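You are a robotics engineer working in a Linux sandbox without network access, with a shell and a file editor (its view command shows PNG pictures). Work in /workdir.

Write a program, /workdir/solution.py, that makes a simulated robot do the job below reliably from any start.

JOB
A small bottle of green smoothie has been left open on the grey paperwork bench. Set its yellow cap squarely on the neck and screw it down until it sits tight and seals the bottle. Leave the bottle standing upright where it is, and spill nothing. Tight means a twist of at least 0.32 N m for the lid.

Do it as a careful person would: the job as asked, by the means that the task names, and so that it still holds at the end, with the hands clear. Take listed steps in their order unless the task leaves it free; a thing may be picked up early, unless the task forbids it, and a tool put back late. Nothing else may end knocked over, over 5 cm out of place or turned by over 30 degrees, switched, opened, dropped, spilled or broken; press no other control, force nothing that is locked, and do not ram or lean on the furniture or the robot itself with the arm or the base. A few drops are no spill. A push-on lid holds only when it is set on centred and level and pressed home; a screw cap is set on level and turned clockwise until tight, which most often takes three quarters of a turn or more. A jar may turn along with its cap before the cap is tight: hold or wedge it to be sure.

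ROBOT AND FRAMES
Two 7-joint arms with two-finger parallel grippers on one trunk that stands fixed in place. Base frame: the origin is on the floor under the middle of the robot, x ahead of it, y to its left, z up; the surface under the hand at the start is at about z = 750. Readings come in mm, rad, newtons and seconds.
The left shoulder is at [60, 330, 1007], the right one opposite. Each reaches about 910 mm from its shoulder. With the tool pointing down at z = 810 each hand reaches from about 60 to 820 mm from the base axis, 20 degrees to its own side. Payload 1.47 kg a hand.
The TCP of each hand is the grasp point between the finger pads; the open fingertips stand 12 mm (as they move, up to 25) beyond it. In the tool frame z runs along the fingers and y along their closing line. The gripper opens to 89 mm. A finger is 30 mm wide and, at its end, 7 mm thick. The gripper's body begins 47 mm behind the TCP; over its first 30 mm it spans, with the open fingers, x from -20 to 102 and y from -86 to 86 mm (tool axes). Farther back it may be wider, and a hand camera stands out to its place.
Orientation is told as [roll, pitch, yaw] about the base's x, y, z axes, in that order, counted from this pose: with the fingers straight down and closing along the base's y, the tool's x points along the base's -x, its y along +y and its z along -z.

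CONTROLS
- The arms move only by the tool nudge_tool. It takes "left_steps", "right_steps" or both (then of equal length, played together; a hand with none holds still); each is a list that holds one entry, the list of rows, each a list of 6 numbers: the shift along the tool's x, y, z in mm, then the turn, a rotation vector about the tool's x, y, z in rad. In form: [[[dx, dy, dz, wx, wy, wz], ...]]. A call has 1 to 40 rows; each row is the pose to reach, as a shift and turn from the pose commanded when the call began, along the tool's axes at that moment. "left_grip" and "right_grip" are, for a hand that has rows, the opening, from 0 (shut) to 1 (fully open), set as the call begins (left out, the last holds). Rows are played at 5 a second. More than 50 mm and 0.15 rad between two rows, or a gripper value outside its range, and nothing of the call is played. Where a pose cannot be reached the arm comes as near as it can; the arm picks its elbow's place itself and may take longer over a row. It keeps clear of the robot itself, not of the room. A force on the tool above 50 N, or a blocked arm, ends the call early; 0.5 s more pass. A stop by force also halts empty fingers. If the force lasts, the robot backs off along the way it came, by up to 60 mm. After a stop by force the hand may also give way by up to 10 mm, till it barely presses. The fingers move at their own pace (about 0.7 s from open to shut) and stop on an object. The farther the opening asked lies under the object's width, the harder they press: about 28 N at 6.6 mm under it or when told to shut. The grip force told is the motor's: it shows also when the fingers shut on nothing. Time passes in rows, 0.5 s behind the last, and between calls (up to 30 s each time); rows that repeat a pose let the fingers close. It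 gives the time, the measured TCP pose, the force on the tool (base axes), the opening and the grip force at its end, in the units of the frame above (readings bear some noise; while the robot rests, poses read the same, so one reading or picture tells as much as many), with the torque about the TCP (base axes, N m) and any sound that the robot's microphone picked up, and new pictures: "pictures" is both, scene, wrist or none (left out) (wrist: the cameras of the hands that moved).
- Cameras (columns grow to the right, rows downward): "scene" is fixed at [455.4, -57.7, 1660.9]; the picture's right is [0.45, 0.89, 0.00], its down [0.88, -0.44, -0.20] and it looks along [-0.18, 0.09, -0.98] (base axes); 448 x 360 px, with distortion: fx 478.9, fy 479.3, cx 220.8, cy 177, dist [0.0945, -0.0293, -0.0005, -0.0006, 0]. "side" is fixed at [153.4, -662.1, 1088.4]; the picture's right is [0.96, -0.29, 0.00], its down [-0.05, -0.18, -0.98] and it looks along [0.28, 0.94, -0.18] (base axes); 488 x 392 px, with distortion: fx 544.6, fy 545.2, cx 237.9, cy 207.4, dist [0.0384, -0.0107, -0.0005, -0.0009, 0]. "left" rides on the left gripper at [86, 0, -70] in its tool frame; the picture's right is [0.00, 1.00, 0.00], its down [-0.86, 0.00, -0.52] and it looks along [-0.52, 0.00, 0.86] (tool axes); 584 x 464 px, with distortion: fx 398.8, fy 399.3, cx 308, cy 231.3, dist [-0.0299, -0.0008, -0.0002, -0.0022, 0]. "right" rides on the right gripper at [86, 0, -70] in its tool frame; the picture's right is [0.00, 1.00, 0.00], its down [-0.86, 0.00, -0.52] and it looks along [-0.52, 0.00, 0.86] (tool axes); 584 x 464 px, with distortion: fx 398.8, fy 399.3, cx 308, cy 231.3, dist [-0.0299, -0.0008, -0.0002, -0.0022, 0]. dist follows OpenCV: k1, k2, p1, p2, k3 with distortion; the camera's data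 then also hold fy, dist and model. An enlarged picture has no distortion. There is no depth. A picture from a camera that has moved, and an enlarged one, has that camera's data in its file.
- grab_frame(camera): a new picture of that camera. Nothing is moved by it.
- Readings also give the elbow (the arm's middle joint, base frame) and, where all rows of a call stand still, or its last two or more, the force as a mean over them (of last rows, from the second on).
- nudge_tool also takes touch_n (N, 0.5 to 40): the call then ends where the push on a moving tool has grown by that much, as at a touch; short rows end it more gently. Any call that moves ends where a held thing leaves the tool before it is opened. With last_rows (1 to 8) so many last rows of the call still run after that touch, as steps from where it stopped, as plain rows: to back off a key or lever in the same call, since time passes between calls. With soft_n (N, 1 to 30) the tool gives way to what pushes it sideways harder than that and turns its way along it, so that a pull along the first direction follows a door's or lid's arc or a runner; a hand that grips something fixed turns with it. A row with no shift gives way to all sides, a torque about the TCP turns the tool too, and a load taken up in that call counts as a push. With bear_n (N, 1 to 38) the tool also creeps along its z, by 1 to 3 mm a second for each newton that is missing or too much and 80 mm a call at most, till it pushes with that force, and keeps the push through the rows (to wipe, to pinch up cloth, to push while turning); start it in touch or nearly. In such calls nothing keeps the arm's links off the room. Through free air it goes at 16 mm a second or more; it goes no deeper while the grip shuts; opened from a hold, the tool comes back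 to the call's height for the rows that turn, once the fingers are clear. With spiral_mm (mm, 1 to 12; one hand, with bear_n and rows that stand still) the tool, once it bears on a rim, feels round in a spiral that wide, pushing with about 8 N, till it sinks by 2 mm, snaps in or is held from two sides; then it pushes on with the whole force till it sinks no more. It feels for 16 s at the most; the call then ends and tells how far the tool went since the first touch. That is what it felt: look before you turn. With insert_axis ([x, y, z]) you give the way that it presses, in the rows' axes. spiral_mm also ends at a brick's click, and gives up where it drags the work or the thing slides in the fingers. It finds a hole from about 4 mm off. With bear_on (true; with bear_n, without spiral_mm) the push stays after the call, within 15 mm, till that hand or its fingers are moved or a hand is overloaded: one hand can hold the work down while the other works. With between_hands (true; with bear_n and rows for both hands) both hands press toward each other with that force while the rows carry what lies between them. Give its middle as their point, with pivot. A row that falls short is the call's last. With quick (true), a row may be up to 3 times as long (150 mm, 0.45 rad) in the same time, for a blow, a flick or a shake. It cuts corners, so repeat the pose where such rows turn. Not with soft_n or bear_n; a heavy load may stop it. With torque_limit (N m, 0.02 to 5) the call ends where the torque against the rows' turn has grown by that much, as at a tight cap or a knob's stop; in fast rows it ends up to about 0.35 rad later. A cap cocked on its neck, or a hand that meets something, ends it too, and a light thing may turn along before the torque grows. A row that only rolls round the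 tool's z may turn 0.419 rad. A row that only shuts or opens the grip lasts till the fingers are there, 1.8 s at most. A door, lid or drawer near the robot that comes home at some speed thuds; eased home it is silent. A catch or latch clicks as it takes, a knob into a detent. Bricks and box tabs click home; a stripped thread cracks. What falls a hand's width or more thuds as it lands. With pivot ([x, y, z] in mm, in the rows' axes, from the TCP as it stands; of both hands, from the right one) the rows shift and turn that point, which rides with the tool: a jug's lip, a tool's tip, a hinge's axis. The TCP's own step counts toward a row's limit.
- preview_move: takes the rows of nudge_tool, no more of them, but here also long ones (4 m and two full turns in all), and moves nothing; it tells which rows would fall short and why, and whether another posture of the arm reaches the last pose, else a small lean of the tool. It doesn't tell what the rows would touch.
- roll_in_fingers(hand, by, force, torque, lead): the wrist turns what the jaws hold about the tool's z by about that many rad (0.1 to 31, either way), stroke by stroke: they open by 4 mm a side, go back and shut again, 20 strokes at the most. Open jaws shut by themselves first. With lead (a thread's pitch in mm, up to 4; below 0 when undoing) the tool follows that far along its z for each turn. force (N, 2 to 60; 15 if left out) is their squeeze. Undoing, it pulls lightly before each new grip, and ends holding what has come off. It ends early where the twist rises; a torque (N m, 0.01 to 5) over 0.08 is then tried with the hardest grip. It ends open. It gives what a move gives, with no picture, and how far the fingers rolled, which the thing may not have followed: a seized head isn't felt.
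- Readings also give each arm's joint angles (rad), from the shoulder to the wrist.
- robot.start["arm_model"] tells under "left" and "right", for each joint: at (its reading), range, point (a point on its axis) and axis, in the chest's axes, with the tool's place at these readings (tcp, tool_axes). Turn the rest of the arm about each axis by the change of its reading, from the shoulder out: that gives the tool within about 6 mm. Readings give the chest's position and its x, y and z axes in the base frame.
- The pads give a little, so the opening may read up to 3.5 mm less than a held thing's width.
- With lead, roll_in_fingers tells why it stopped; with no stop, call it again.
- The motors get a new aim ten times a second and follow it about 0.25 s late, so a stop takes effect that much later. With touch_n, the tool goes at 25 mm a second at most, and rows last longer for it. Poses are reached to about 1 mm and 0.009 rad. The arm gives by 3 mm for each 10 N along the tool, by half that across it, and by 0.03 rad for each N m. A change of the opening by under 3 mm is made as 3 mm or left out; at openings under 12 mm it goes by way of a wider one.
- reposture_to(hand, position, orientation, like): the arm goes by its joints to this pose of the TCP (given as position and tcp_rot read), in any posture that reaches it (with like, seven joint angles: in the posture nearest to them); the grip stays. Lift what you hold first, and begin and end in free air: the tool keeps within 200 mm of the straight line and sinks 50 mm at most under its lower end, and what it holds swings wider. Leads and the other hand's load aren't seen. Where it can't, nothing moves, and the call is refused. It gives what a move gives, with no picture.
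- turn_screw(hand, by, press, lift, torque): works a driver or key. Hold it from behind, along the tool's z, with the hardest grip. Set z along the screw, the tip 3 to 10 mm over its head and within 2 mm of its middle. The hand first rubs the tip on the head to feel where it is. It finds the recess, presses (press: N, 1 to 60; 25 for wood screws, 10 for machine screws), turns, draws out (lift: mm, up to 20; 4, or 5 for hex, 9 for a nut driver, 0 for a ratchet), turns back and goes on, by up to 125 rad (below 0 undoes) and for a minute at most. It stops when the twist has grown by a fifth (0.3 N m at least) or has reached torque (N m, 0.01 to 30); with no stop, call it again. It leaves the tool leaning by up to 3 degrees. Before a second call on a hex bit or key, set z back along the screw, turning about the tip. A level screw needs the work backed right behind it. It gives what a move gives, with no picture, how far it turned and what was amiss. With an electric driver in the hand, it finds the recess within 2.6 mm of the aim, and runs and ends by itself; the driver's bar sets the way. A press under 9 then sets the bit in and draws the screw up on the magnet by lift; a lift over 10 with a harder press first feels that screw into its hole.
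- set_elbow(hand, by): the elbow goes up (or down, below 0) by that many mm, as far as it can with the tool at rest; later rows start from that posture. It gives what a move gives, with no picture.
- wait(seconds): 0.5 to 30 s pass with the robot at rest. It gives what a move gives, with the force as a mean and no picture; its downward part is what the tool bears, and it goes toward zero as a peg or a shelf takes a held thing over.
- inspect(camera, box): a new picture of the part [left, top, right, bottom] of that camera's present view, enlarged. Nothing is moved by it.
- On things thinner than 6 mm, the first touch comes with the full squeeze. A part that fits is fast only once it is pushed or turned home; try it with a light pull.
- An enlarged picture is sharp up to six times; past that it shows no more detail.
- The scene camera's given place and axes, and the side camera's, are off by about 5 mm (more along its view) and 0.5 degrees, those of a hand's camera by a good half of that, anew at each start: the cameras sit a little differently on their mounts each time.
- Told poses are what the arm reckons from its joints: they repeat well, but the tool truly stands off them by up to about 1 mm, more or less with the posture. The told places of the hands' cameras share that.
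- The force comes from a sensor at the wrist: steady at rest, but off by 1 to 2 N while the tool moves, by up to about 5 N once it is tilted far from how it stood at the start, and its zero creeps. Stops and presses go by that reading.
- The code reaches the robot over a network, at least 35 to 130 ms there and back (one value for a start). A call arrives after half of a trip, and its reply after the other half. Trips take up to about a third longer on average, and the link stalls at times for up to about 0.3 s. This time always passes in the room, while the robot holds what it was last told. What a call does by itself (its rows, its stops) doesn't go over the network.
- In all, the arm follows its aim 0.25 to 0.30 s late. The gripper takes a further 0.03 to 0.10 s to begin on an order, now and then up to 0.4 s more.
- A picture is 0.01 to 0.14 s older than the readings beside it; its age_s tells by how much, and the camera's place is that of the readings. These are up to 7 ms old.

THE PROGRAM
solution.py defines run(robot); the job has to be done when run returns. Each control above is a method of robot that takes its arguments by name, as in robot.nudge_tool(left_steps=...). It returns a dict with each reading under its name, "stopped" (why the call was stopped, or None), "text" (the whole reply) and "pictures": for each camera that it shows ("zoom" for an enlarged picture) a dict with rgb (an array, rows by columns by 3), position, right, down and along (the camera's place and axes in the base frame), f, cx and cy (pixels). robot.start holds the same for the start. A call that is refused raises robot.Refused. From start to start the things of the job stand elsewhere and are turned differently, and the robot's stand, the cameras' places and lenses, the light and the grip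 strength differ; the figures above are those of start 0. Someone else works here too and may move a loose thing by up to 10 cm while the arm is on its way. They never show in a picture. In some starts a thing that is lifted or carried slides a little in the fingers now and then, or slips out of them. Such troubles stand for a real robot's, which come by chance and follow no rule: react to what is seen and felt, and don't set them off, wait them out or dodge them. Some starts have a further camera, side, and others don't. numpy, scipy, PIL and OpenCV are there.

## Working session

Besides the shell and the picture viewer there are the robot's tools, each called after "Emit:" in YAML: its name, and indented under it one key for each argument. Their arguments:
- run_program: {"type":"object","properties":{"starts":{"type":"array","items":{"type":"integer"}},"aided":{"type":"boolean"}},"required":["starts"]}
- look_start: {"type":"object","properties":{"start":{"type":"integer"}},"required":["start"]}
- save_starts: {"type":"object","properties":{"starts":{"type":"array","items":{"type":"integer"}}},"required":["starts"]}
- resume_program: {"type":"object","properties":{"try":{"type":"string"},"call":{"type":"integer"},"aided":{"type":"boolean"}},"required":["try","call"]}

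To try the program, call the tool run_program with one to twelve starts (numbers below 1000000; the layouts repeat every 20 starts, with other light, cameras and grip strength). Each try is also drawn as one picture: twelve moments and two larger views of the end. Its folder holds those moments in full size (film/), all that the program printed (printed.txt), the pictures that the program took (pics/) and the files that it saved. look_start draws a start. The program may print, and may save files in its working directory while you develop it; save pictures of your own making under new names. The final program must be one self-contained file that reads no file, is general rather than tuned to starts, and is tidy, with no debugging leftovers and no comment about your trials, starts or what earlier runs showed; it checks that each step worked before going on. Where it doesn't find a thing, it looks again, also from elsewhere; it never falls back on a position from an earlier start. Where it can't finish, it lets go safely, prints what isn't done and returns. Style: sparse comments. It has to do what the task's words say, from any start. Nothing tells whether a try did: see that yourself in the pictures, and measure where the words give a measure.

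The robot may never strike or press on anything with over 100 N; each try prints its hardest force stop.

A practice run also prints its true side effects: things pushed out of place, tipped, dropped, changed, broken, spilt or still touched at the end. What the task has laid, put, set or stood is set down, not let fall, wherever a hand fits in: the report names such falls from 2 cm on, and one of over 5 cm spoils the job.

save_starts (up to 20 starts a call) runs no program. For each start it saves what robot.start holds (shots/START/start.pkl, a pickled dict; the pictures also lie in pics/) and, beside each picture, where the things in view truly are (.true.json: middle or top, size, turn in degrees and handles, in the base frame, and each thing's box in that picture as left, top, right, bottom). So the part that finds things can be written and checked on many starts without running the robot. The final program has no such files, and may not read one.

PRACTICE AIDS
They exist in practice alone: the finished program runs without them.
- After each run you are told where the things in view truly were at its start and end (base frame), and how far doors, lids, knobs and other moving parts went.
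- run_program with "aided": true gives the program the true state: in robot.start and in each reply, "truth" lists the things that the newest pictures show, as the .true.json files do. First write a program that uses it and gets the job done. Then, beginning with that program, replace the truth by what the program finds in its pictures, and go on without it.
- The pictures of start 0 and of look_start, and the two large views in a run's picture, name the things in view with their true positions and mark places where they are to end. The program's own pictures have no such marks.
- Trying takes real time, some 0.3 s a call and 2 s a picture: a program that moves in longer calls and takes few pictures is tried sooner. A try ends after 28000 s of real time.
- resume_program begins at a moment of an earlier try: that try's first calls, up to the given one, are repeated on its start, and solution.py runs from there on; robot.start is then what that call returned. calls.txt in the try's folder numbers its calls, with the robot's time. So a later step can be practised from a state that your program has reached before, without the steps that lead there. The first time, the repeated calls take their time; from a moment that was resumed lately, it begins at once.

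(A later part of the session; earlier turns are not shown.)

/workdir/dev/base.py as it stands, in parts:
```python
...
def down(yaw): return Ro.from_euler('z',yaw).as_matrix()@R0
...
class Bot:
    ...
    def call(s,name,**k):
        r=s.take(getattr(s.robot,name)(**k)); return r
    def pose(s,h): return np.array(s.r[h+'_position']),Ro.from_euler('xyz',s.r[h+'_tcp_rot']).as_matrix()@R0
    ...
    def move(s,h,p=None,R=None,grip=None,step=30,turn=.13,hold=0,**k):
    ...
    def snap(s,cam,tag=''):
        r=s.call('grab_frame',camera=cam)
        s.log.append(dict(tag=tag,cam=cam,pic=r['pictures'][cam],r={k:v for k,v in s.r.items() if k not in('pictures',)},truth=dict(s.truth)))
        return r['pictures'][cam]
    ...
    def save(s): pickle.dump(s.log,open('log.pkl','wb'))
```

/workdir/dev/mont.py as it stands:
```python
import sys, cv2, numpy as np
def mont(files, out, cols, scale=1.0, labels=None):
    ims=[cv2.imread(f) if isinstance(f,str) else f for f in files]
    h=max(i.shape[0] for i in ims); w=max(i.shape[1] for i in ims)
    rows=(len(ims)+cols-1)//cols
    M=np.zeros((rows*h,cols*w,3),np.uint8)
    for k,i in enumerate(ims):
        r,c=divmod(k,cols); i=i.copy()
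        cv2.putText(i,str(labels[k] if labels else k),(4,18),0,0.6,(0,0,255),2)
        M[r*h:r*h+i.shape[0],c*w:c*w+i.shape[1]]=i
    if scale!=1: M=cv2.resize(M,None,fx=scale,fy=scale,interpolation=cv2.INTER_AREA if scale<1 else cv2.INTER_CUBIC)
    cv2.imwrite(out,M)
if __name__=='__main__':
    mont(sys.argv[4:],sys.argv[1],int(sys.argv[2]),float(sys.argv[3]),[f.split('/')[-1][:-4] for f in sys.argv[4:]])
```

Emit:
resume_program:
  try: "002_start4"
  call: 37
  aided: true

```text
start 4: the program ran to its end; ended at 92 s after 50 calls; force stops 0; side effects: smoothie bottle is still touched; smoothie bottle/cap is still touched; picture: runs/005_start4/film.png
truly, at the start (base frame, mm): smoothie bottle middle [449.0, 66.0, 824.0], turned -79.0 degrees; lid middle [440.0, -110.0, 757.0], turned 180.0 degrees; training certificate middle [625.0, 180.0, 750.0], its own corners [[524.0, 259.0, 751.0], [517.0, 111.0, 750.0], [726.0, 101.0, 750.0], [734.0, 248.0, 750.0]], 100% lying open; training certificate middle [625.0, 345.0, 750.0], its own corners [[519.0, 416.0, 750.0], [522.0, 268.0, 750.0], [732.0, 273.0, 750.0], [728.0, 421.0, 751.0]], 100% lying open; set of contract pages middle [625.0, 10.0, 752.0], turned -92.0 degrees
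truly, at the end (base frame, mm): smoothie bottle middle [449.0, 65.0, 824.0], turned -79.0 degrees; lid middle [449.0, 66.0, 906.0], turned -180.0 degrees; set of contract pages middle [625.0, 10.0, 752.0], turned -92.0 degrees; training certificate middle [625.0, 180.0, 750.0], its own corners [[524.0, 259.0, 751.0], [517.0, 111.0, 750.0], [726.0, 101.0, 750.0], [734.0, 248.0, 750.0]], 100% lying open; set of order forms middle [625.0, -160.0, 752.0], turned -88.0 degrees; printing calculator zero key middle [755.0, -15.0, 785.0], slid to -0.0 (shut 0.0, open 2.0); printing calculator total key middle [755.0, -40.0, 785.0], slid to -0.0 (shut 0.0, open 2.0); training certificate middle [625.0, 345.0, 750.0], its own corners [[519.0, 416.0, 750.0], [522.0, 268.0, 750.0], [732.0, 273.0, 750.0], [728.0, 421.0, 751.0]], 100% lying open; printing calculator one key middle [780.0, -15.0, 785.0], slid to -0.0 (shut 0.0, open 2.0); printing calculator two key middle [780.0, -40.0, 785.0], slid to -0.0 (shut 0.0, open 2.0); label printer print key middle [833.0, 97.0, 838.0], slid to -0.0 (shut 0.0, open 2.0); label printer middle [865.0, 150.0, 792.0], turned -90.0 degrees; set of invoices middle [625.0, -330.0, 756.0], turned -90.0 degrees; set of invoices middle [625.0, -330.0, 752.0], turned -92.0 degrees
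truly, parts that move: printing calculator zero key slides from 0 (shut) to 2 (open) mm: -0 at the start, -0 to -0 on the way, -0 at the end; printing calculator total key slides from 0 (shut) to 2 (open) mm: -0 at the start, -0 to -0 on the way, -0 at the end; printing calculator one key slides from 0 (shut) to 2 (open) mm: -0 at the start, -0 to -0 on the way, -0 at the end; printing calculator two key slides from 0 (shut) to 2 (open) mm: -0 at the start, -0 to -0 on the way, -0 at the end; label printer print key slides from 0 (shut) to 2 (open) mm: -0 at the start, -0 to -0 on the way, -0 at the end
02, -0.003] [0.1, 0.6, 1.7] [-0.02, -0.03, 0.0] 40.4 
(3, 0) over [452.6, 65.7, 929.4] [0.003, -0.003, 0.005] [-0.3, 0.2, -0.3] [-0.02, -0.05, -0.01] 40.4 
   touch [452.7, 66.0, 926.0] [0.003, -0.003, 0.005] [-0.3, 0.2, 0.3] [-0.04, -0.08, 0.01] 40.4 stopped in row 7 (right hand): the force on the tool changed by as muc
   bear [452.9, 66.1, 926.0] [0.003, -0.005, 0.005] [-2.2, -1.2, 7.8] [-0.19, 0.06, -0.01] 40.4 
    {'name': 'lid', 'centre': [453.0, 67.0, 906.0], 'size': [41.0, 41.0, 15.0], 'yaw': -180.0, 'tilt': 0, 'foot_top_z': [898.0, 913.0]} [449.0, 66.0, 824.0]
   up [451.7, 65.8, 925.8] [0.0, 0.005, -0.005] [0.4, 0.6, 1.6] [-0.1, -0.01, 0.01] 40.4 
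(0, -3) over [449.5, 62.8, 929.6] [0.007, 0.002, -0.006] [0.1, 0.5, -0.4] [-0.08, 0.01, 0.0] 40.4 
   touch [449.3, 63.4, 925.7] [0.007, 0.002, -0.006] [-0.4, 0.0, 0.2] [-0.01, -0.05, 0.0] 40.4 stopped in row 7 (right hand): the force on the tool changed by as muc
   bear [450.0, 63.9, 925.7] [0.011, -0.004, -0.004] [-1.7, -0.7, 8.4] [0.05, 0.1, 0.02] 40.4 
    {'name': 'lid', 'centre': [450.0, 64.0, 905.0], 'size': [41.0, 41.0, 15.0], 'yaw': 180.0, 'tilt': 1, 'foot_top_z': [898.0, 913.0]} [449.0, 66.0, 824.0]
   up [448.5, 62.9, 926.1] [-0.002, 0.0, 0.004] [2.0, 2.3, 0.7] [0.05, -0.11, -0.04] 40.4 
(2, 0) over [450.4, 65.3, 929.6] [-0.005, 0.002, -0.004] [-0.3, 0.2, -0.3] [-0.03, -0.05, -0.01] 40.4 
   touch [451.0, 66.3, 925.9] [0.002, 0.0, -0.003] [-0.4, -0.2, 0.5] [-0.02, -0.02, -0.01] 40.4 stopped in row 7 (right hand): the force on the tool changed by as muc
   bear [451.5, 66.5, 925.9] [0.002, -0.002, -0.005] [-2.3, -1.8, 8.9] [-0.21, 0.07, -0.04] 40.4 
    {'name': 'lid', 'centre': [452.0, 67.0, 906.0], 'size': [41.0, 41.0, 15.0], 'yaw': 180.0, 'tilt': 0, 'foot_top_z': [898.0, 913.0]} [449.0, 66.0, 824.0]
   up [450.4, 65.8, 925.9] [0.003, -0.002, -0.003] [0.4, 0.8, 1.9] [-0.1, -0.07, 0.01] 40.4 
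(0, 0) over [449.2, 65.8, 928.7] [0.002, 0.0, -0.004] [-0.4, 0.1, -0.2] [-0.02, -0.06, -0.01] 40.4 
   touch [449.6, 66.2, 926.0] [0.002, 0.0, -0.004] [-0.4, 0.2, 0.0] [-0.03, -0.05, 0.01] 40.4 stopped in row 7 (right hand): the force on the tool changed by as muc
   bear [449.8, 66.5, 926.0] [0.0, -0.004, -0.005] [-1.4, -2.3, 8.9] [-0.26, 0.05, -0.02] 40.4 
    {'name': 'lid', 'centre': [450.0, 67.0, 906.0], 'size': [41.0, 41.0, 15.0], 'yaw': 180.0, 'tilt': 0, 'foot_top_z': [898.0, 913.0]} [449.0, 65.0, 824.0]
   up [449.2, 65.9, 926.0] [0.003, 0.003, 0.003] [0.7, 0.6, 2.5] [-0.08, -0.01, 0.01] 40.4
```

```bash
cd /workdir; head -20 runs/005_start4/printed.txt | cut -c1-200; python3 dev/mont.py dev/m.png 4 0.7 runs/005_start4/pics/*left.png
```

```text
(7, 0) over [455.5, 66.7, 929.0] [-0.002, 0.002, -0.002] [-0.3, 0.2, 0.0] [-0.04, -0.06, 0.0] 40.4 
   touch [455.7, 66.8, 926.1] [-0.002, 0.002, -0.002] [0.0, 0.1, 0.3] [-0.02, -0.02, -0.01] 40.4 stopped in row 7 (right hand): the force on the tool changed by as muc
   bear [456.5, 66.9, 925.9] [0.0, 0.002, -0.002] [-1.7, -0.4, 7.4] [-0.18, 0.09, -0.01] 40.4 
    {'name': 'lid', 'centre': [457.0, 67.0, 906.0], 'size': [41.0, 41.0, 15.0], 'yaw': 180.0, 'tilt': 0, 'foot_top_z': [898.0, 913.0]} [449.0, 66.0, 824.0]
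   up [456.0, 65.0, 925.9] [0.0, 0.002, 0.005] [-0.4, 0.8, 1.7] [-0.01, -0.07, -0.02] 40.4 
(5, 0) over [455.1, 65.9, 928.8] [-0.004, 0.0, 0.005] [-0.1, 0.3, -0.1] [-0.04, -0.02, -0.01] 40.4 
   touch [454.2, 66.4, 925.9] [-0.004, 0.0, 0.005] [-0.2, 0.1, 0.3] [-0.02, -0.02, 0.0] 40.4 stopped in row 7 (right hand): the force on the tool changed by as muc
   bear [454.6, 66.6, 925.8] [-0.002, 0.0, 0.005] [-1.1, -0.1, 6.8] [-0.07, 0.06, -0.01] 40.4 
    {'name': 'lid', 'centre': [455.0, 67.0, 906.0], 'size': [41.0, 41.0, 15.0], 'yaw': -180.0, 'tilt': 0, 'foot_top_z': [898.0, 913.0]} [449.0, 66.0, 824.0]
   up [454.4, 65.9, 925.9] [-0.002, 0.0, -0.003] [-0.1, 0.8, 2.0] [-0.06, -0.04, 0.0] 40.4 
(4, 0) over [452.3, 66.4, 928.8] [0.005, -0.002, 0.005] [-0.1, 0.1, -0.2] [0.0, -0.01, -0.01] 40.4 
   touch [452.6, 66.6, 925.7] [0.005, -0.002, 0.005] [-0.1, 0.2, -0.1] [-0.05, -0.01, 0.0] 40.4 stopped in row 6 (right hand): the force on the tool changed by as muc
   bear [453.1, 67.1, 925.7] [0.003, -0.002, 0.005] [-2.2, -1.7, 7.5] [-0.26, 0.11, -0.02] 40.4 
    {'name': 'lid', 'centre': [453.0, 67.0, 906.0], 'size': [41.0, 41.0, 15.0], 'yaw': -180.0, 'tilt': 0, 'foot_top_z': [898.0, 913.0]} [449.0, 66.0, 824.0]
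   up [452.9, 66.3, 925.7] [0.004, -0.002, -0.004] [0.3, 0.8, 1.9] [-0.02, 0.01, -0.01] 40.4 
(0, 4) over [449.2, 69.8, 930.0] [0.003, -0.002, 0.005] [-0.2, -0.1, -0.2] [0.02, -0.03, -0.01] 40.4 
   touch [448.6, 70.0, 925.8] [0.003, -0.002, 0.005] [0.1, 0.0, 0.3] [0.01, -0.02, 0.0] 40.4 stopped in row 8 (right hand): the force on the tool changed by as muc
   bear [449.0, 70.3, 925.9] [0.002, -0.002, 0.004] [-1.9, -1.9, 7.6] [-0.16, 0.12, -0.03] 40.4 
    {'name': 'lid', 'centre': [449.0, 70.0, 906.0], 'size': [41.0, 41.0, 15.0], 'yaw': -180.0, 'tilt': 0, 'foot_top_z': [898.0, 913.0]} [449.0, 66.0, 824.0]
   up [448.6, 69.5, 925.7] [-0.003, -0.002, -0.003] [0.1, 0.6, 1.7] [-0.02, -0.03, 0.0] 40.4 
```

View /workdir/dev/m.png

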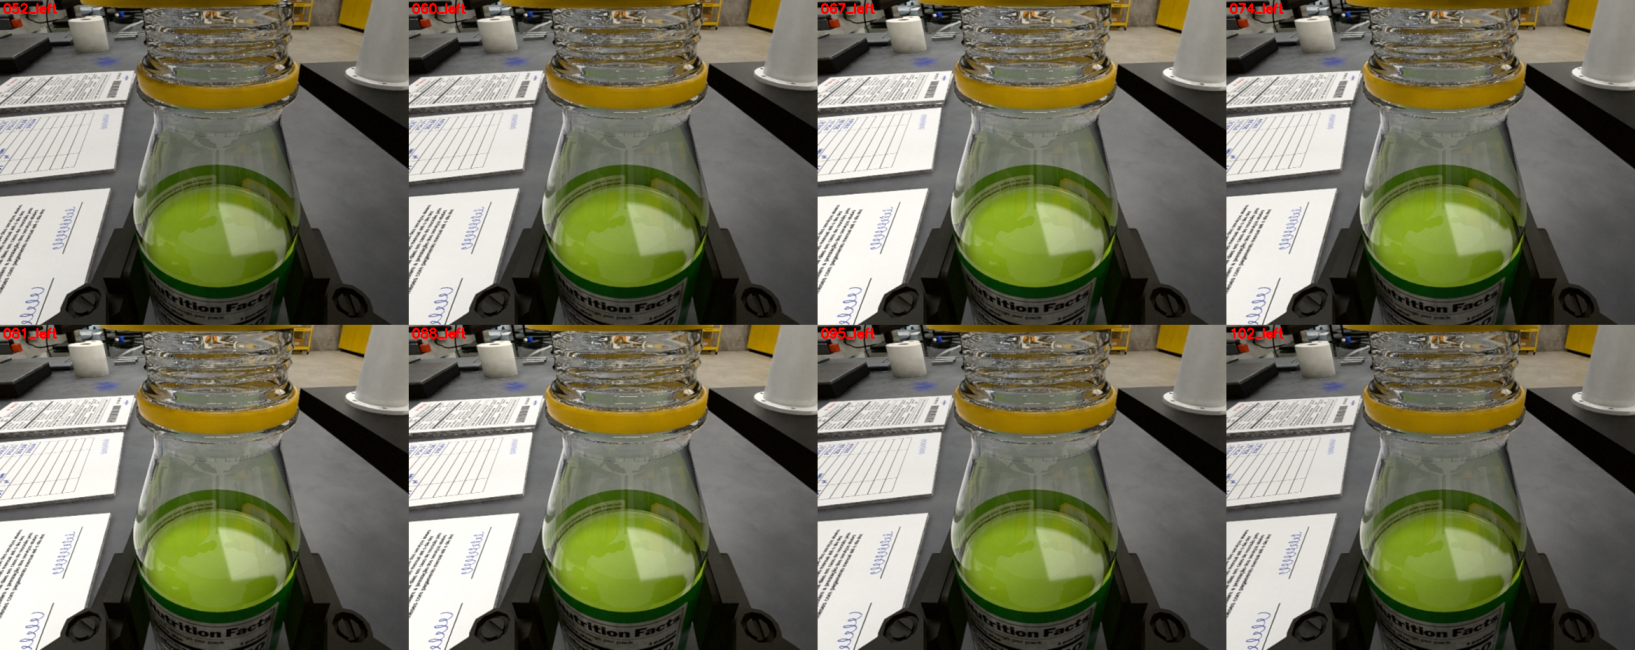

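```bash
cd /workdir; cat > dev/e5.py <<'E'
def run(robot):
    b=Bot(robot)
    try: go(b)
    finally: b.save()
def go(b):
    B=np.array([449.,66]); Rr=down(0)
    b.move('left',grip=0,hold=3); b.move('right',grip=0,hold=3)
    def sh(t):
        r=b.r; print(t,r['clock'],r['right_position'],r['right_tcp_rot'],r['right_contact_force'],r['right_wrist_torque'],r['right_width'],[l for l in r['text'].split('\n') if not l.startswith(('left','right','chest','clock','stopped in row'))])
    for off in ((2,0),(0,3),(-3,0),(0,-2),(3,-3),(1,0),(0,-1),(-1,0),(0,1)):
        b.move('right',[*(B+off),934],Rr); b.move('right',[*(B+off),930],Rr,step=2); sh(f'{off} over')
        b.move('right',[*(B+off),910],Rr,step=1,touch_n=3); sh('   touch')
        if b.r['right_position'][2]>921:
            b.move('right',hold=4,bear_n=8,spiral_mm=5); sh('   spiral')
        b.snap('left'); t=b.truth['lid']; print('   ',t['centre'],t['tilt'],t['foot_top_z'],b.truth['smoothie bottle']['centre'])
        b.call('nudge_tool',right_steps=[[[0,0,-2*(i+1),0,0,0] for i in range(10)]]); sh('   up')
E
cat dev/base.py dev/e5.py > solution.py
```

```text
(no output)
```

Emit:
resume_program:
  try: "002_start4"
  call: 37
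  aided: true

```text
start 4: the program ran to its end; ended at 166 s after 55 calls; force stops 0; side effects: smoothie bottle is still touched; smoothie bottle/cap is still touched; picture: runs/006_start4/film.png
truly, at the start (base frame, mm): smoothie bottle middle [449.0, 66.0, 824.0], turned -79.0 degrees; lid middle [440.0, -110.0, 757.0], turned 180.0 degrees; training certificate middle [625.0, 180.0, 750.0], its own corners [[524.0, 259.0, 751.0], [517.0, 111.0, 750.0], [726.0, 101.0, 750.0], [734.0, 248.0, 750.0]], 100% lying open; training certificate middle [625.0, 345.0, 750.0], its own corners [[519.0, 416.0, 750.0], [522.0, 268.0, 750.0], [732.0, 273.0, 750.0], [728.0, 421.0, 751.0]], 100% lying open; set of contract pages middle [625.0, 10.0, 752.0], turned -92.0 degrees
truly, at the end (base frame, mm): smoothie bottle middle [449.0, 71.0, 824.0], turned -85.0 degrees; lid middle [450.0, 72.0, 917.0], turned 179.0 degrees; set of contract pages middle [625.0, 10.0, 752.0], turned -92.0 degrees; training certificate middle [625.0, 180.0, 750.0], its own corners [[524.0, 259.0, 751.0], [517.0, 111.0, 750.0], [726.0, 101.0, 750.0], [734.0, 248.0, 750.0]], 100% lying open; set of order forms middle [625.0, -160.0, 752.0], turned -88.0 degrees; printing calculator zero key middle [755.0, -15.0, 785.0], slid to -0.0 (shut 0.0, open 2.0); training certificate middle [625.0, 345.0, 750.0], its own corners [[519.0, 416.0, 750.0], [522.0, 268.0, 750.0], [732.0, 273.0, 750.0], [728.0, 421.0, 751.0]], 100% lying open; printing calculator total key middle [755.0, -40.0, 785.0], slid to -0.0 (shut 0.0, open 2.0); printing calculator one key middle [780.0, -15.0, 785.0], slid to -0.0 (shut 0.0, open 2.0); printing calculator four key middle [805.0,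 -15.0, 785.0], slid to -0.0 (shut 0.0, open 2.0); printing calculator five key middle [805.0, -40.0, 785.0], slid to -0.0 (shut 0.0, open 2.0); label printer print key middle [833.0, 97.0, 838.0], slid to -0.0 (shut 0.0, open 2.0); label printer middle [865.0, 150.0, 792.0], turned -90.0 degrees; set of invoices middle [625.0, -330.0, 756.0], turned -90.0 degrees; set of invoices middle [625.0, -330.0, 752.0], turned -92.0 degrees
truly, parts that move: printing calculator zero key slides from 0 (shut) to 2 (open) mm: -0 at the start, -0 to -0 on the way, -0 at the end; printing calculator total key slides from 0 (shut) to 2 (open) mm: -0 at the start, -0 to -0 on the way, -0 at the end; printing calculator one key slides from 0 (shut) to 2 (open) mm: -0 at the start, -0 to -0 on the way, -0 at the end; printing calculator two key slides from 0 (shut) to 2 (open) mm: -0 at the start, -0 to -0 on the way, -0 at the end; label printer print key slides from 0 (shut) to 2 (open) mm: -0 at the start, -0 to -0 on the way, -0 at the end; printing calculator four key slides from 0 (shut) to 2 (open) mm: -0 at the start, -0 to -0 on the way, -0 at the end; printing calculator five key slides from 0 (shut) to 2 (open) mm: -0 at the start, -0 to -0 on the way, -0 at the end
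109.2 [448.6, 67.3, 917.2] [-0.005, 0.005, 0.004] [-1.2, -0.1, 0.2] [-0.02, -0.01, 0.01] 40.4 ['the right tool went since the first touch: [-3.9, 3.8, -8.5]']
    [449.0, 67.0, 897.0] 1 [889.0, 905.0] [448.0, 67.0, 824.0]
   up 112.0 [448.5, 67.6, 937.6] [-0.005, 0.003, 0.004] [-0.2, 0.1, -0.2] [-0.02, -0.04, 0.0] 40.4 []
(1, 0) over 113.9 [450.2, 66.4, 929.7] [0.004, 0.0, -0.005] [-0.2, 0.3, -0.3] [-0.05, -0.04, 0.01] 40.4 []
   touch 116.2 [450.0, 66.3, 925.5] [0.004, 0.002, -0.005] [-0.3, 0.1, 0.6] [-0.02, -0.03, 0.01] 40.4 []
   spiral 124.5 [447.6, 68.2, 917.1] [-0.005, -0.002, -0.005] [0.3, 0.3, 0.0] [-0.06, -0.02, -0.01] 40.4 ['the right tool went since the first touch: [-3.0, 1.5, -8.5]']
    [448.0, 68.0, 897.0] 0 [889.0, 905.0] [448.0, 68.0, 824.0]
   up 127.2 [447.8, 68.4, 937.1] [-0.005, 0.0, -0.005] [-0.6, 0.4, -0.3] [-0.06, -0.09, -0.01] 40.4 []
(0, -1) over 129.2 [448.9, 65.4, 929.8] [0.002, -0.004, 0.003] [-0.4, 0.1, -0.5] [-0.02, -0.06, -0.01] 40.4 []
   touch 131.5 [449.0, 65.1, 925.7] [0.005, 0.003, 0.003] [-0.3, -0.1, 0.2] [-0.02, -0.07, 0.0] 40.4 []
   spiral 137.1 [448.1, 69.5, 917.2] [-0.011, 0.011, 0.005] [-0.2, -1.1, 0.4] [0.0, 0.01, -0.01] 40.4 ['the right tool went since the first touch: [-1.4, 4.0, -8.3]']
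    [449.0, 70.0, 897.0] 1 [889.0, 905.0] [448.0, 69.0, 824.0]
   up 139.9 [448.1, 69.9, 937.5] [-0.009, 0.009, 0.003] [-0.4, 0.2, -0.4] [-0.03, -0.06, -0.01] 40.4 []
(-1, 0) over 142.0 [448.0, 66.6, 929.3] [0.004, -0.004, -0.003] [0.0, 0.3, -0.3] [-0.05, 0.0, 0.0] 40.4 []
   touch 144.2 [448.4, 66.7, 925.7] [0.004, -0.004, -0.003] [-0.4, -0.1, 0.3] [-0.02, -0.05, 0.01] 40.4 []
   spiral 150.6 [447.8, 70.5, 917.0] [-0.012, 0.0, -0.003] [-0.1, -0.2, 0.4] [-0.05, 0.0, -0.02] 40.4 ['the right tool went since the first touch: [-0.8, 3.1, -8.7]']
    [449.0, 70.0, 897.0] 1 [889.0, 905.0] [449.0, 70.0, 824.0]
   up 153.4 [448.3, 70.7, 937.3] [-0.012, 0.0, -0.003] [0.0, -0.1, -0.6] [0.01, -0.01, 0.0] 40.4 []
(0, 1) over 155.5 [449.4, 67.0, 929.2] [0.0, 0.005, 0.005] [0.0, 0.3, 0.0] [-0.06, 0.0, 0.0] 40.4 []
   touch 157.7 [449.5, 67.3, 925.3] [0.0, 0.005, 0.005] [-0.3, 0.5, 0.5] [-0.08, -0.06, -0.01] 40.4 []
   spiral 163.5 [449.1, 71.3, 917.0] [-0.009, 0.009, 0.0] [-0.8, -0.1, -0.1] [-0.03, -0.04, -0.01] 40.4 ['the right tool went since the first touch: [-0.6, 3.7, -8.4]']
    [450.0, 71.0, 897.0] 1 [889.0, 905.0] [449.0, 71.0, 824.0]
   up 166.3 [449.7, 71.8, 937.1] [-0.009, 0.009, 0.001] [0.1, 0.0, -0.4] [0.0, 0.01, 0.01] 40.4 []
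```

```bash
cd /workdir; cat runs/006_start4/printed.txt | cut -c1-330
```

```text
(2, 0) over 39.9 [450.5, 65.5, 930.1] [-0.002, 0.002, -0.002] [-0.2, 0.4, -0.3] [-0.06, -0.04, 0.0] 40.4 []
   touch 41.9 [450.5, 65.4, 926.0] [-0.002, 0.002, -0.002] [-0.2, 0.1, 0.4] [-0.01, -0.03, -0.01] 40.4 []
   spiral 50.2 [448.0, 66.6, 917.3] [-0.009, -0.002, -0.002] [0.1, 0.1, 0.3] [-0.03, -0.09, 0.0] 40.4 ['the right tool went since the first touch: [-3.0, 0.5, -8.5]']
    [448.0, 66.0, 897.0] 0 [889.0, 905.0] [448.0, 66.0, 824.0]
   up 53.0 [447.7, 66.3, 937.2] [-0.01, -0.002, -0.002] [0.0, 0.1, -0.4] [-0.01, 0.0, -0.01] 40.4 []
(0, 3) over 55.1 [449.7, 68.2, 929.8] [0.001, 0.004, -0.002] [-0.4, 0.1, 0.1] [-0.03, -0.06, -0.02] 40.4 []
   touch 57.3 [449.3, 68.3, 926.0] [0.001, 0.004, -0.002] [-0.4, -0.1, 0.5] [0.0, -0.07, -0.01] 40.4 []
   spiral 65.8 [447.3, 65.6, 917.2] [-0.004, 0.005, 0.003] [0.7, 0.2, 0.1] [-0.01, -0.09, -0.02] 40.4 ['the right tool went since the first touch: [-2.8, -3.1, -8.8]']
    [448.0, 66.0, 897.0] 0 [889.0, 905.0] [448.0, 66.0, 824.0]
   up 68.6 [447.0, 65.7, 937.5] [-0.003, 0.007, 0.003] [-0.1, 0.3, -0.5] [-0.07, -0.02, -0.01] 40.4 []
(-3, 0) over 70.6 [446.2, 65.9, 930.2] [-0.003, 0.005, -0.005] [-0.5, 0.4, 0.0] [-0.05, -0.08, -0.01] 40.4 []
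   touch 74.6 [446.6, 65.5, 917.0] [-0.002, 0.0, -0.002] [0.8, 0.2, 0.1] [-0.1, -0.03, -0.01] 40.4 []
    [447.0, 66.0, 897.0] 0 [889.0, 905.0] [447.0, 66.0, 824.0]
   up 77.4 [446.2, 66.1, 937.4] [-0.002, 0.0, -0.002] [-0.3, 0.2, -0.5] [-0.04, -0.05, 0.0] 40.4 []
(0, -2) over 79.3 [449.1, 64.3, 930.2] [0.007, -0.002, 0.007] [-0.2, 0.2, -0.1] [-0.04, -0.03, 0.0] 40.4 []
   touch 81.5 [449.2, 63.9, 926.0] [0.007, -0.002, 0.007] [-0.6, -0.1, 0.3] [-0.03, -0.06, 0.0] 40.4 []
   spiral 92.2 [447.1, 66.9, 917.2] [-0.003, -0.004, -0.002] [-0.2, -0.1, 0.1] [0.03, -0.04, 0.0] 40.4 ['the right tool went since the first touch: [-2.5, 2.6, -8.7]']
    [448.0, 67.0, 897.0] 0 [889.0, 905.0] [448.0, 67.0, 824.0]
   up 95.0 [447.3, 67.5, 937.3] [-0.005, -0.004, -0.002] [-0.5, -0.1, -0.5] [0.01, -0.08, -0.01] 40.4 []
(3, -3) over 96.9 [451.9, 63.4, 930.1] [0.004, -0.007, -0.002] [-0.2, 0.1, -0.1] [-0.02, -0.03, 0.0] 40.4 []
   touch 99.1 [452.4, 63.7, 925.7] [0.004, -0.007, -0.002] [-0.1, 0.3, 0.4] [-0.04, -0.02, 0.01] 40.4 []
   spiral 109.2 [448.6, 67.3, 917.2] [-0.005, 0.005, 0.004] [-1.2, -0.1, 0.2] [-0.02, -0.01, 0.01] 40.4 ['the right tool went since the first touch: [-3.9, 3.8, -8.5]']
    [449.0, 67.0, 897.0] 1 [889.0, 905.0] [448.0, 67.0, 824.0]
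   up 112.0 [448.5, 67.6, 937.6] [-0.005, 0.003, 0.004] [-0.2, 0.1, -0.2] [-0.02, -0.04, 0.0] 40.4 []
(1, 0) over 113.9 [450.2, 66.4, 929.7] [0.004, 0.0, -0.005] [-0.2, 0.3, -0.3] [-0.05, -0.04, 0.01] 40.4 []
   touch 116.2 [450.0, 66.3, 925.5] [0.004, 0.002, -0.005] [-0.3, 0.1, 0.6] [-0.02, -0.03, 0.01] 40.4 []
   spiral 124.5 [447.6, 68.2, 917.1] [-0.005, -0.002, -0.005] [0.3, 0.3, 0.0] [-0.06, -0.02, -0.01] 40.4 ['the right tool went since the first touch: [-3.0, 1.5, -8.5]']
    [448.0, 68.0, 897.0] 0 [889.0, 905.0] [448.0, 68.0, 824.0]
   up 127.2 [447.8, 68.4, 937.1] [-0.005, 0.0, -0.005] [-0.6, 0.4, -0.3] [-0.06, -0.09, -0.01] 40.4 []
(0, -1) over 129.2 [448.9, 65.4, 929.8] [0.002, -0.004, 0.003] [-0.4, 0.1, -0.5] [-0.02, -0.06, -0.01] 40.4 []
   touch 131.5 [449.0, 65.1, 925.7] [0.005, 0.003, 0.003] [-0.3, -0.1, 0.2] [-0.02, -0.07, 0.0] 40.4 []
   spiral 137.1 [448.1, 69.5, 917.2] [-0.011, 0.011, 0.005] [-0.2, -1.1, 0.4] [0.0, 0.01, -0.01] 40.4 ['the right tool went since the first touch: [-1.4, 4.0, -8.3]']
    [449.0, 70.0, 897.0] 1 [889.0, 905.0] [448.0, 69.0, 824.0]
   up 139.9 [448.1, 69.9, 937.5] [-0.009, 0.009, 0.003] [-0.4, 0.2, -0.4] [-0.03, -0.06, -0.01] 40.4 []
(-1, 0) over 142.0 [448.0, 66.6, 929.3] [0.004, -0.004, -0.003] [0.0, 0.3, -0.3] [-0.05, 0.0, 0.0] 40.4 []
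   touch 144.2 [448.4, 66.7, 925.7] [0.004, -0.004, -0.003] [-0.4, -0.1, 0.3] [-0.02, -0.05, 0.01] 40.4 []
   spiral 150.6 [447.8, 70.5, 917.0] [-0.012, 0.0, -0.003] [-0.1, -0.2, 0.4] [-0.05, 0.0, -0.02] 40.4 ['the right tool went since the first touch: [-0.8, 3.1, -8.7]']
    [449.0, 70.0, 897.0] 1 [889.0, 905.0] [449.0, 70.0, 824.0]
   up 153.4 [448.3, 70.7, 937.3] [-0.012, 0.0, -0.003] [0.0, -0.1, -0.6] [0.01, -0.01, 0.0] 40.4 []
(0, 1) over 155.5 [449.4, 67.0, 929.2] [0.0, 0.005, 0.005] [0.0, 0.3, 0.0] [-0.06, 0.0, 0.0] 40.4 []
   touch 157.7 [449.5, 67.3, 925.3] [0.0, 0.005, 0.005] [-0.3, 0.5, 0.5] [-0.08, -0.06, -0.01] 40.4 []
   spiral 163.5 [449.1, 71.3, 917.0] [-0.009, 0.009, 0.0] [-0.8, -0.1, -0.1] [-0.03, -0.04, -0.01] 40.4 ['the right tool went since the first touch: [-0.6, 3.7, -8.4]']
    [450.0, 71.0, 897.0] 1 [889.0, 905.0] [449.0, 71.0, 824.0]
   up 166.3 [449.7, 71.8, 937.1] [-0.009, 0.009, 0.001] [0.1, 0.0, -0.4] [0.0, 0.01, 0.01] 40.4 []
```

```bash
cd /workdir; cat > dev/e6.py <<'E'
def run(robot):
    b=Bot(robot)
    p,R=b.pose('right'); cp=p.copy(); cR=R.copy()
    def go(d,n,hold=0,w=0,tag=''):
        nonlocal cp,cR
        d=np.array(d,float); dt=cR.T@d
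        rows=[[*(dt*(i+1)/n),0,0,w*(i+1)/n] for i in range(n)]; rows+=[rows[-1]]*hold
        b.call('nudge_tool',right_steps=[rows]); cp=cp+d; cR=cR@Ro.from_rotvec([0,0,w]).as_matrix()
        p,R=b.pose('right'); print(tag,d,n,hold,w,'err',p-cp,1000*Ro.from_matrix(R@cR.T).as_rotvec(),b.r['right_joint angles'])
    go([0,0,20],2)
    for k in range(2):
        go([0,0,-8],2); go([0,0,-4],4); go([0,0,-4],4,4); go([0,0,0],3); go([0,0,16],2)
    go([0,0,-10],2)
    for d in ([.5,0,0],[.5,0,0],[.5,0,0],[-.5,0,0],[-.5,0,0],[-.5,0,0],[0,.5,0],[0,.5,0],[0,.5,0],[0,-.5,0],[0,-.5,0],[0,-.5,0]): go(d,1,1)
    for k in range(3):
        go([0,0,10],2); go([1,0,-10],4,tag='*')
    for k in range(3):
        go([0,0,10],2); go([0,1,-10],4,tag='*')
    go([0,0,10],2)
    for k in range(3): go([0,0,0],4,w=1.5)
    for k in range(3): go([0,0,0],4,w=-1.5)
E
cat dev/base.py dev/e6.py > solution.py
```

```text
(no output)
```

Emit:
resume_program:
  try: "002_start4"
  call: 37

```text
start 4: the program ran to its end; ended at 89 s after 43 calls; force stops 0; side effects: smoothie bottle is still touched; smoothie bottle/cap is still touched; picture: runs/007_start4/film.png
truly, at the start (base frame, mm): smoothie bottle middle [449.0, 66.0, 824.0], turned -79.0 degrees; lid middle [440.0, -110.0, 757.0], turned 180.0 degrees; training certificate middle [625.0, 180.0, 750.0], its own corners [[524.0, 259.0, 751.0], [517.0, 111.0, 750.0], [726.0, 101.0, 750.0], [734.0, 248.0, 750.0]], 100% lying open; training certificate middle [625.0, 345.0, 750.0], its own corners [[519.0, 416.0, 750.0], [522.0, 268.0, 750.0], [732.0, 273.0, 750.0], [728.0, 421.0, 751.0]], 100% lying open; set of contract pages middle [625.0, 10.0, 752.0], turned -92.0 degrees
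truly, at the end (base frame, mm): smoothie bottle middle [449.0, 66.0, 824.0], turned -79.0 degrees; lid middle [452.0, 69.0, 929.0], turned 180.0 degrees; set of contract pages middle [625.0, 10.0, 752.0], turned -92.0 degrees; training certificate middle [625.0, 180.0, 750.0], its own corners [[524.0, 259.0, 751.0], [517.0, 111.0, 750.0], [726.0, 101.0, 750.0], [734.0, 248.0, 750.0]], 100% lying open; set of order forms middle [625.0, -160.0, 752.0], turned -88.0 degrees; printing calculator zero key middle [755.0, -15.0, 785.0], slid to -0.0 (shut 0.0, open 2.0); printing calculator total key middle [755.0, -40.0, 785.0], slid to -0.0 (shut 0.0, open 2.0); training certificate middle [625.0, 345.0, 750.0], its own corners [[519.0, 416.0, 750.0], [522.0, 268.0, 750.0], [732.0, 273.0, 750.0], [728.0, 421.0, 751.0]], 100% lying open; printing calculator one key middle [780.0, -15.0, 785.0], slid to -0.0 (shut 0.0, open 2.0); printing calculator four key middle [805.0, -15.0, 785.0], slid to -0.0 (shut 0.0, open 2.0); printing calculator five key middle [805.0, -40.0, 785.0], slid to -0.0 (shut 0.0, open 2.0); label printer print key middle [833.0, 97.0, 838.0], slid to -0.0 (shut 0.0, open 2.0); printing calculator seven key middle [830.0, -15.0, 785.0], slid to -0.0 (shut 0.0, open 2.0); printing calculator eight key middle [830.0, -40.0, 785.0], slid to -0.0 (shut 0.0, open 2.0); label printer middle [865.0, 150.0, 792.0], turned -90.0 degrees; set of invoices middle [625.0, -330.0, 756.0], turned -90.0 degrees
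truly, parts that move: printing calculator zero key slides from 0 (shut) to 2 (open) mm: -0 at the start, -0 to -0 on the way, -0 at the end; printing calculator total key slides from 0 (shut) to 2 (open) mm: -0 at the start, -0 to -0 on the way, -0 at the end; printing calculator one key slides from 0 (shut) to 2 (open) mm: -0 at the start, -0 to -0 on the way, -0 at the end; printing calculator two key slides from 0 (shut) to 2 (open) mm: -0 at the start, -0 to -0 on the way, -0 at the end; label printer print key slides from 0 (shut) to 2 (open) mm: -0 at the start, -0 to -0 on the way, -0 at the end; printing calculator four key slides from 0 (shut) to 2 (open) mm: -0 at the start, -0 to -0 on the way, -0 at the end; printing calculator five key slides from 0 (shut) to 2 (open) mm: -0 at the start, -0 to -0 on the way, -0 at the end; printing calculator seven key slides from 0 (shut) to 2 (open) mm: -0 at the start, -0 to -0 on the way, -0 at the end
14, -2.405]
 [0.  0.5 0. ] 1 1 0 err [-0.4 -0.4  0.5] [0. 0. 0.] [1.021, 0.318, -0.258, 1.726, 0.089, 1.114, -2.405]
 [ 0.  -0.5  0. ] 1 1 0 err [-0.4  0.1  0.5] [0. 0. 0.] [1.021, 0.318, -0.258, 1.726, 0.089, 1.114, -2.405]
 [ 0.  -0.5  0. ] 1 1 0 err [-0.4  0.6  0.5] [0. 0. 0.] [1.021, 0.318, -0.258, 1.726, 0.089, 1.114, -2.405]
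 [ 0.  -0.5  0. ] 1 1 0 err [-0.9  0.2  0.5] [0. 0. 0.] [1.021, 0.314, -0.258, 1.73, 0.089, 1.112, -2.405]
 [ 0.  0. 10.] 2 0 0 err [-0.2 -0.2  0.8] [0. 0. 0.] [1.018, 0.305, -0.257, 1.71, 0.086, 1.138, -2.403]
* [  1.   0. -10.] 4 0 0 err [-0.3  0.2 -0.1] [ 0.  1. -0.] [1.014, 0.318, -0.253, 1.724, 0.089, 1.112, -2.407]
 [ 0.  0. 10.] 2 0 0 err [-0.4  0.4  1.2] [0. 0. 0.] [1.012, 0.309, -0.251, 1.707, 0.084, 1.14, -2.403]
* [  1.   0. -10.] 4 0 0 err [-0.4 -0.2 -0.1] [ 0.  1. -0.] [1.007, 0.319, -0.248, 1.723, 0.087, 1.114, -2.407]
 [ 0.  0. 10.] 2 0 0 err [-0.1  0.3  0.7] [0. 0. 0.] [1.005, 0.311, -0.246, 1.703, 0.084, 1.14, -2.403]
* [  1.   0. -10.] 4 0 0 err [-0.2  0.2  0.1] [ 0.  1. -0.] [1.044, 0.326, -0.291, 1.717, 0.103, 1.117, -2.419]
 [ 0.  0. 10.] 2 0 0 err [-0.3  0.1  0.6] [0. 0. 0.] [1.042, 0.316, -0.29, 1.7, 0.099, 1.141, -2.416]
* [  0.   1. -10.] 4 0 0 err [-0.2 -0.3  0.4] [ 0.  1. -0.] [1.038, 0.326, -0.286, 1.716, 0.101, 1.117, -2.417]
 [ 0.  0. 10.] 2 0 0 err [-0.4 -0.1  0.7] [0. 0. 0.] [1.037, 0.318, -0.284, 1.698, 0.098, 1.143, -2.414]
* [  0.   1. -10.] 4 0 0 err [-0.3  0.1  0.3] [ 0.  1. -2.] [1.035, 0.33, -0.279, 1.71, 0.099, 1.119, -2.414]
 [ 0.  0. 10.] 2 0 0 err [-0.4  0.   1. ] [0. 0. 0.] [1.033, 0.319, -0.278, 1.693, 0.096, 1.145, -2.41]
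* [  0.   1. -10.] 4 0 0 err [-0.3 -0.3  0.2] [ 0.  1. -2.] [1.03, 0.332, -0.274, 1.709, 0.098, 1.119, -2.412]
 [ 0.  0. 10.] 2 0 0 err [-0.3 -0.3  0.5] [0. 0. 0.] [1.028, 0.321, -0.272, 1.691, 0.094, 1.145, -2.409]
 [0. 0. 0.] 4 0 1.5 err [0.4 0.4 0.4] [1.65 2.99 0.99] [1.185, 0.347, -0.461, 1.684, 0.169, 1.154, -0.962]
 [0. 0. 0.] 4 0 1.5 err [-0.5  0.3  0.1] [3.28 3.23 1.99] [1.403, 0.398, -0.724, 1.684, 0.286, 1.171, 0.463]
 [0. 0. 0.] 4 0 1.5 err [-0.5  0.1  0.2] [2.48 5.27 4.81] [1.571, 0.482, -0.955, 1.674, 0.421, 1.211, 1.873]
 [0. 0. 0.] 4 0 -1.5 err [ 0.  -0.5 -0.1] [ 3.97 -1.73 -2.  ] [1.37, 0.382, -0.682, 1.689, 0.262, 1.161, 0.48]
 [0. 0. 0.] 4 0 -1.5 err [-0.6  0.2  0.9] [ 0.52  4.91 -1.01] [1.178, 0.344, -0.449, 1.684, 0.164, 1.157, -0.953]
 [0. 0. 0.] 4 0 -1.5 err [-0.3  0.4  0.5] [-1.99  2.01 -4.99] [1.042, 0.328, -0.288, 1.684, 0.099, 1.15, -2.409]
```

```bash
cd /workdir; cat runs/007_start4/printed.txt | cut -c1-330
```

```text
 [ 0.  0. 20.] 2 0 0 err [-0.3 -0.3  0.9] [0. 0. 0.] [1.038, 0.309, -0.283, 1.709, 0.094, 1.14, -2.41]
 [ 0.  0. -8.] 2 0 0 err [-0.2 -0.3  0.6] [-0.  0. -2.] [1.037, 0.314, -0.279, 1.726, 0.096, 1.117, -2.41]
 [ 0.  0. -4.] 4 0 0 err [-0.7  0.3  1. ] [0. 0. 0.] [1.037, 0.318, -0.278, 1.731, 0.096, 1.108, -2.41]
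 [ 0.  0. -4.] 4 4 0 err [-0.3  0.4  0.6] [0. 0. 0.] [1.035, 0.323, -0.276, 1.738, 0.098, 1.098, -2.41]
 [0. 0. 0.] 3 0 0 err [-0.3  0.4  0.6] [0. 0. 0.] [1.035, 0.323, -0.276, 1.738, 0.098, 1.098, -2.41]
 [ 0.  0. 16.] 2 0 0 err [-0.5  0.2  0.3] [0. 0. 0.] [1.031, 0.307, -0.272, 1.71, 0.091, 1.138, -2.407]
 [ 0.  0. -8.] 2 0 0 err [-0.4  0.3  0.5] [0. 0. 0.] [1.03, 0.316, -0.271, 1.724, 0.093, 1.119, -2.409]
 [ 0.  0. -4.] 4 0 0 err [-0.1  0.3  0.3] [0. 0. 0.] [1.028, 0.319, -0.269, 1.731, 0.094, 1.107, -2.409]
 [ 0.  0. -4.] 4 4 0 err [0.2 0.1 0.6] [0. 0. 0.] [1.026, 0.323, -0.267, 1.737, 0.094, 1.098, -2.41]
 [0. 0. 0.] 3 0 0 err [0.1 0.  0.3] [0. 0. 0.] [1.026, 0.323, -0.267, 1.737, 0.094, 1.096, -2.41]
 [ 0.  0. 16.] 2 0 0 err [-0.4  0.1  0.7] [0. 0. 0.] [1.023, 0.307, -0.264, 1.71, 0.087, 1.138, -2.405]
 [  0.   0. -10.] 2 0 0 err [-0.3  0.6  0.7] [0. 0. 0.] [1.021, 0.316, -0.26, 1.726, 0.091, 1.114, -2.407]
 [0.5 0.  0. ] 1 1 0 err [-0.7  0.5  0.6] [0. 0. 0.] [1.021, 0.316, -0.26, 1.728, 0.089, 1.112, -2.407]
 [0.5 0.  0. ] 1 1 0 err [-0.1 -0.1  0.4] [0. 0. 0.] [1.019, 0.318, -0.26, 1.726, 0.091, 1.114, -2.409]
 [0.5 0.  0. ] 1 1 0 err [-0.7 -0.1  0.4] [0. 0. 0.] [1.019, 0.318, -0.26, 1.726, 0.091, 1.114, -2.409]
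 [-0.5  0.   0. ] 1 1 0 err [-0.2 -0.1  0.4] [0. 0. 0.] [1.019, 0.318, -0.26, 1.726, 0.091, 1.114, -2.409]
 [-0.5  0.   0. ] 1 1 0 err [-0.7  0.4  0.6] [0. 0. 0.] [1.021, 0.316, -0.26, 1.728, 0.089, 1.112, -2.407]
 [-0.5  0.   0. ] 1 1 0 err [-0.1  0.3  0.6] [0. 0. 0.] [1.021, 0.316, -0.26, 1.728, 0.089, 1.112, -2.407]
 [0.  0.5 0. ] 1 1 0 err [-0.1 -0.2  0.6] [0. 0. 0.] [1.021, 0.316, -0.26, 1.728, 0.089, 1.112, -2.407]
 [0.  0.5 0. ] 1 1 0 err [-0.4  0.2  0.5] [0. 0. 0.] [1.021, 0.318, -0.258, 1.724, 0.089, 1.114, -2.405]
 [0.  0.5 0. ] 1 1 0 err [-0.4 -0.4  0.5] [0. 0. 0.] [1.021, 0.318, -0.258, 1.726, 0.089, 1.114, -2.405]
 [ 0.  -0.5  0. ] 1 1 0 err [-0.4  0.1  0.5] [0. 0. 0.] [1.021, 0.318, -0.258, 1.726, 0.089, 1.114, -2.405]
 [ 0.  -0.5  0. ] 1 1 0 err [-0.4  0.6  0.5] [0. 0. 0.] [1.021, 0.318, -0.258, 1.726, 0.089, 1.114, -2.405]
 [ 0.  -0.5  0. ] 1 1 0 err [-0.9  0.2  0.5] [0. 0. 0.] [1.021, 0.314, -0.258, 1.73, 0.089, 1.112, -2.405]
 [ 0.  0. 10.] 2 0 0 err [-0.2 -0.2  0.8] [0. 0. 0.] [1.018, 0.305, -0.257, 1.71, 0.086, 1.138, -2.403]
* [  1.   0. -10.] 4 0 0 err [-0.3  0.2 -0.1] [ 0.  1. -0.] [1.014, 0.318, -0.253, 1.724, 0.089, 1.112, -2.407]
 [ 0.  0. 10.] 2 0 0 err [-0.4  0.4  1.2] [0. 0. 0.] [1.012, 0.309, -0.251, 1.707, 0.084, 1.14, -2.403]
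* [  1.   0. -10.] 4 0 0 err [-0.4 -0.2 -0.1] [ 0.  1. -0.] [1.007, 0.319, -0.248, 1.723, 0.087, 1.114, -2.407]
 [ 0.  0. 10.] 2 0 0 err [-0.1  0.3  0.7] [0. 0. 0.] [1.005, 0.311, -0.246, 1.703, 0.084, 1.14, -2.403]
* [  1.   0. -10.] 4 0 0 err [-0.2  0.2  0.1] [ 0.  1. -0.] [1.044, 0.326, -0.291, 1.717, 0.103, 1.117, -2.419]
 [ 0.  0. 10.] 2 0 0 err [-0.3  0.1  0.6] [0. 0. 0.] [1.042, 0.316, -0.29, 1.7, 0.099, 1.141, -2.416]
* [  0.   1. -10.] 4 0 0 err [-0.2 -0.3  0.4] [ 0.  1. -0.] [1.038, 0.326, -0.286, 1.716, 0.101, 1.117, -2.417]
 [ 0.  0. 10.] 2 0 0 err [-0.4 -0.1  0.7] [0. 0. 0.] [1.037, 0.318, -0.284, 1.698, 0.098, 1.143, -2.414]
* [  0.   1. -10.] 4 0 0 err [-0.3  0.1  0.3] [ 0.  1. -2.] [1.035, 0.33, -0.279, 1.71, 0.099, 1.119, -2.414]
 [ 0.  0. 10.] 2 0 0 err [-0.4  0.   1. ] [0. 0. 0.] [1.033, 0.319, -0.278, 1.693, 0.096, 1.145, -2.41]
* [  0.   1. -10.] 4 0 0 err [-0.3 -0.3  0.2] [ 0.  1. -2.] [1.03, 0.332, -0.274, 1.709, 0.098, 1.119, -2.412]
 [ 0.  0. 10.] 2 0 0 err [-0.3 -0.3  0.5] [0. 0. 0.] [1.028, 0.321, -0.272, 1.691, 0.094, 1.145, -2.409]
 [0. 0. 0.] 4 0 1.5 err [0.4 0.4 0.4] [1.65 2.99 0.99] [1.185, 0.347, -0.461, 1.684, 0.169, 1.154, -0.962]
 [0. 0. 0.] 4 0 1.5 err [-0.5  0.3  0.1] [3.28 3.23 1.99] [1.403, 0.398, -0.724, 1.684, 0.286, 1.171, 0.463]
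 [0. 0. 0.] 4 0 1.5 err [-0.5  0.1  0.2] [2.48 5.27 4.81] [1.571, 0.482, -0.955, 1.674, 0.421, 1.211, 1.873]
 [0. 0. 0.] 4 0 -1.5 err [ 0.  -0.5 -0.1] [ 3.97 -1.73 -2.  ] [1.37, 0.382, -0.682, 1.689, 0.262, 1.161, 0.48]
 [0. 0. 0.] 4 0 -1.5 err [-0.6  0.2  0.9] [ 0.52  4.91 -1.01] [1.178, 0.344, -0.449, 1.684, 0.164, 1.157, -0.953]
 [0. 0. 0.] 4 0 -1.5 err [-0.3  0.4  0.5] [-1.99  2.01 -4.99] [1.042, 0.328, -0.288, 1.684, 0.099, 1.15, -2.409]
```

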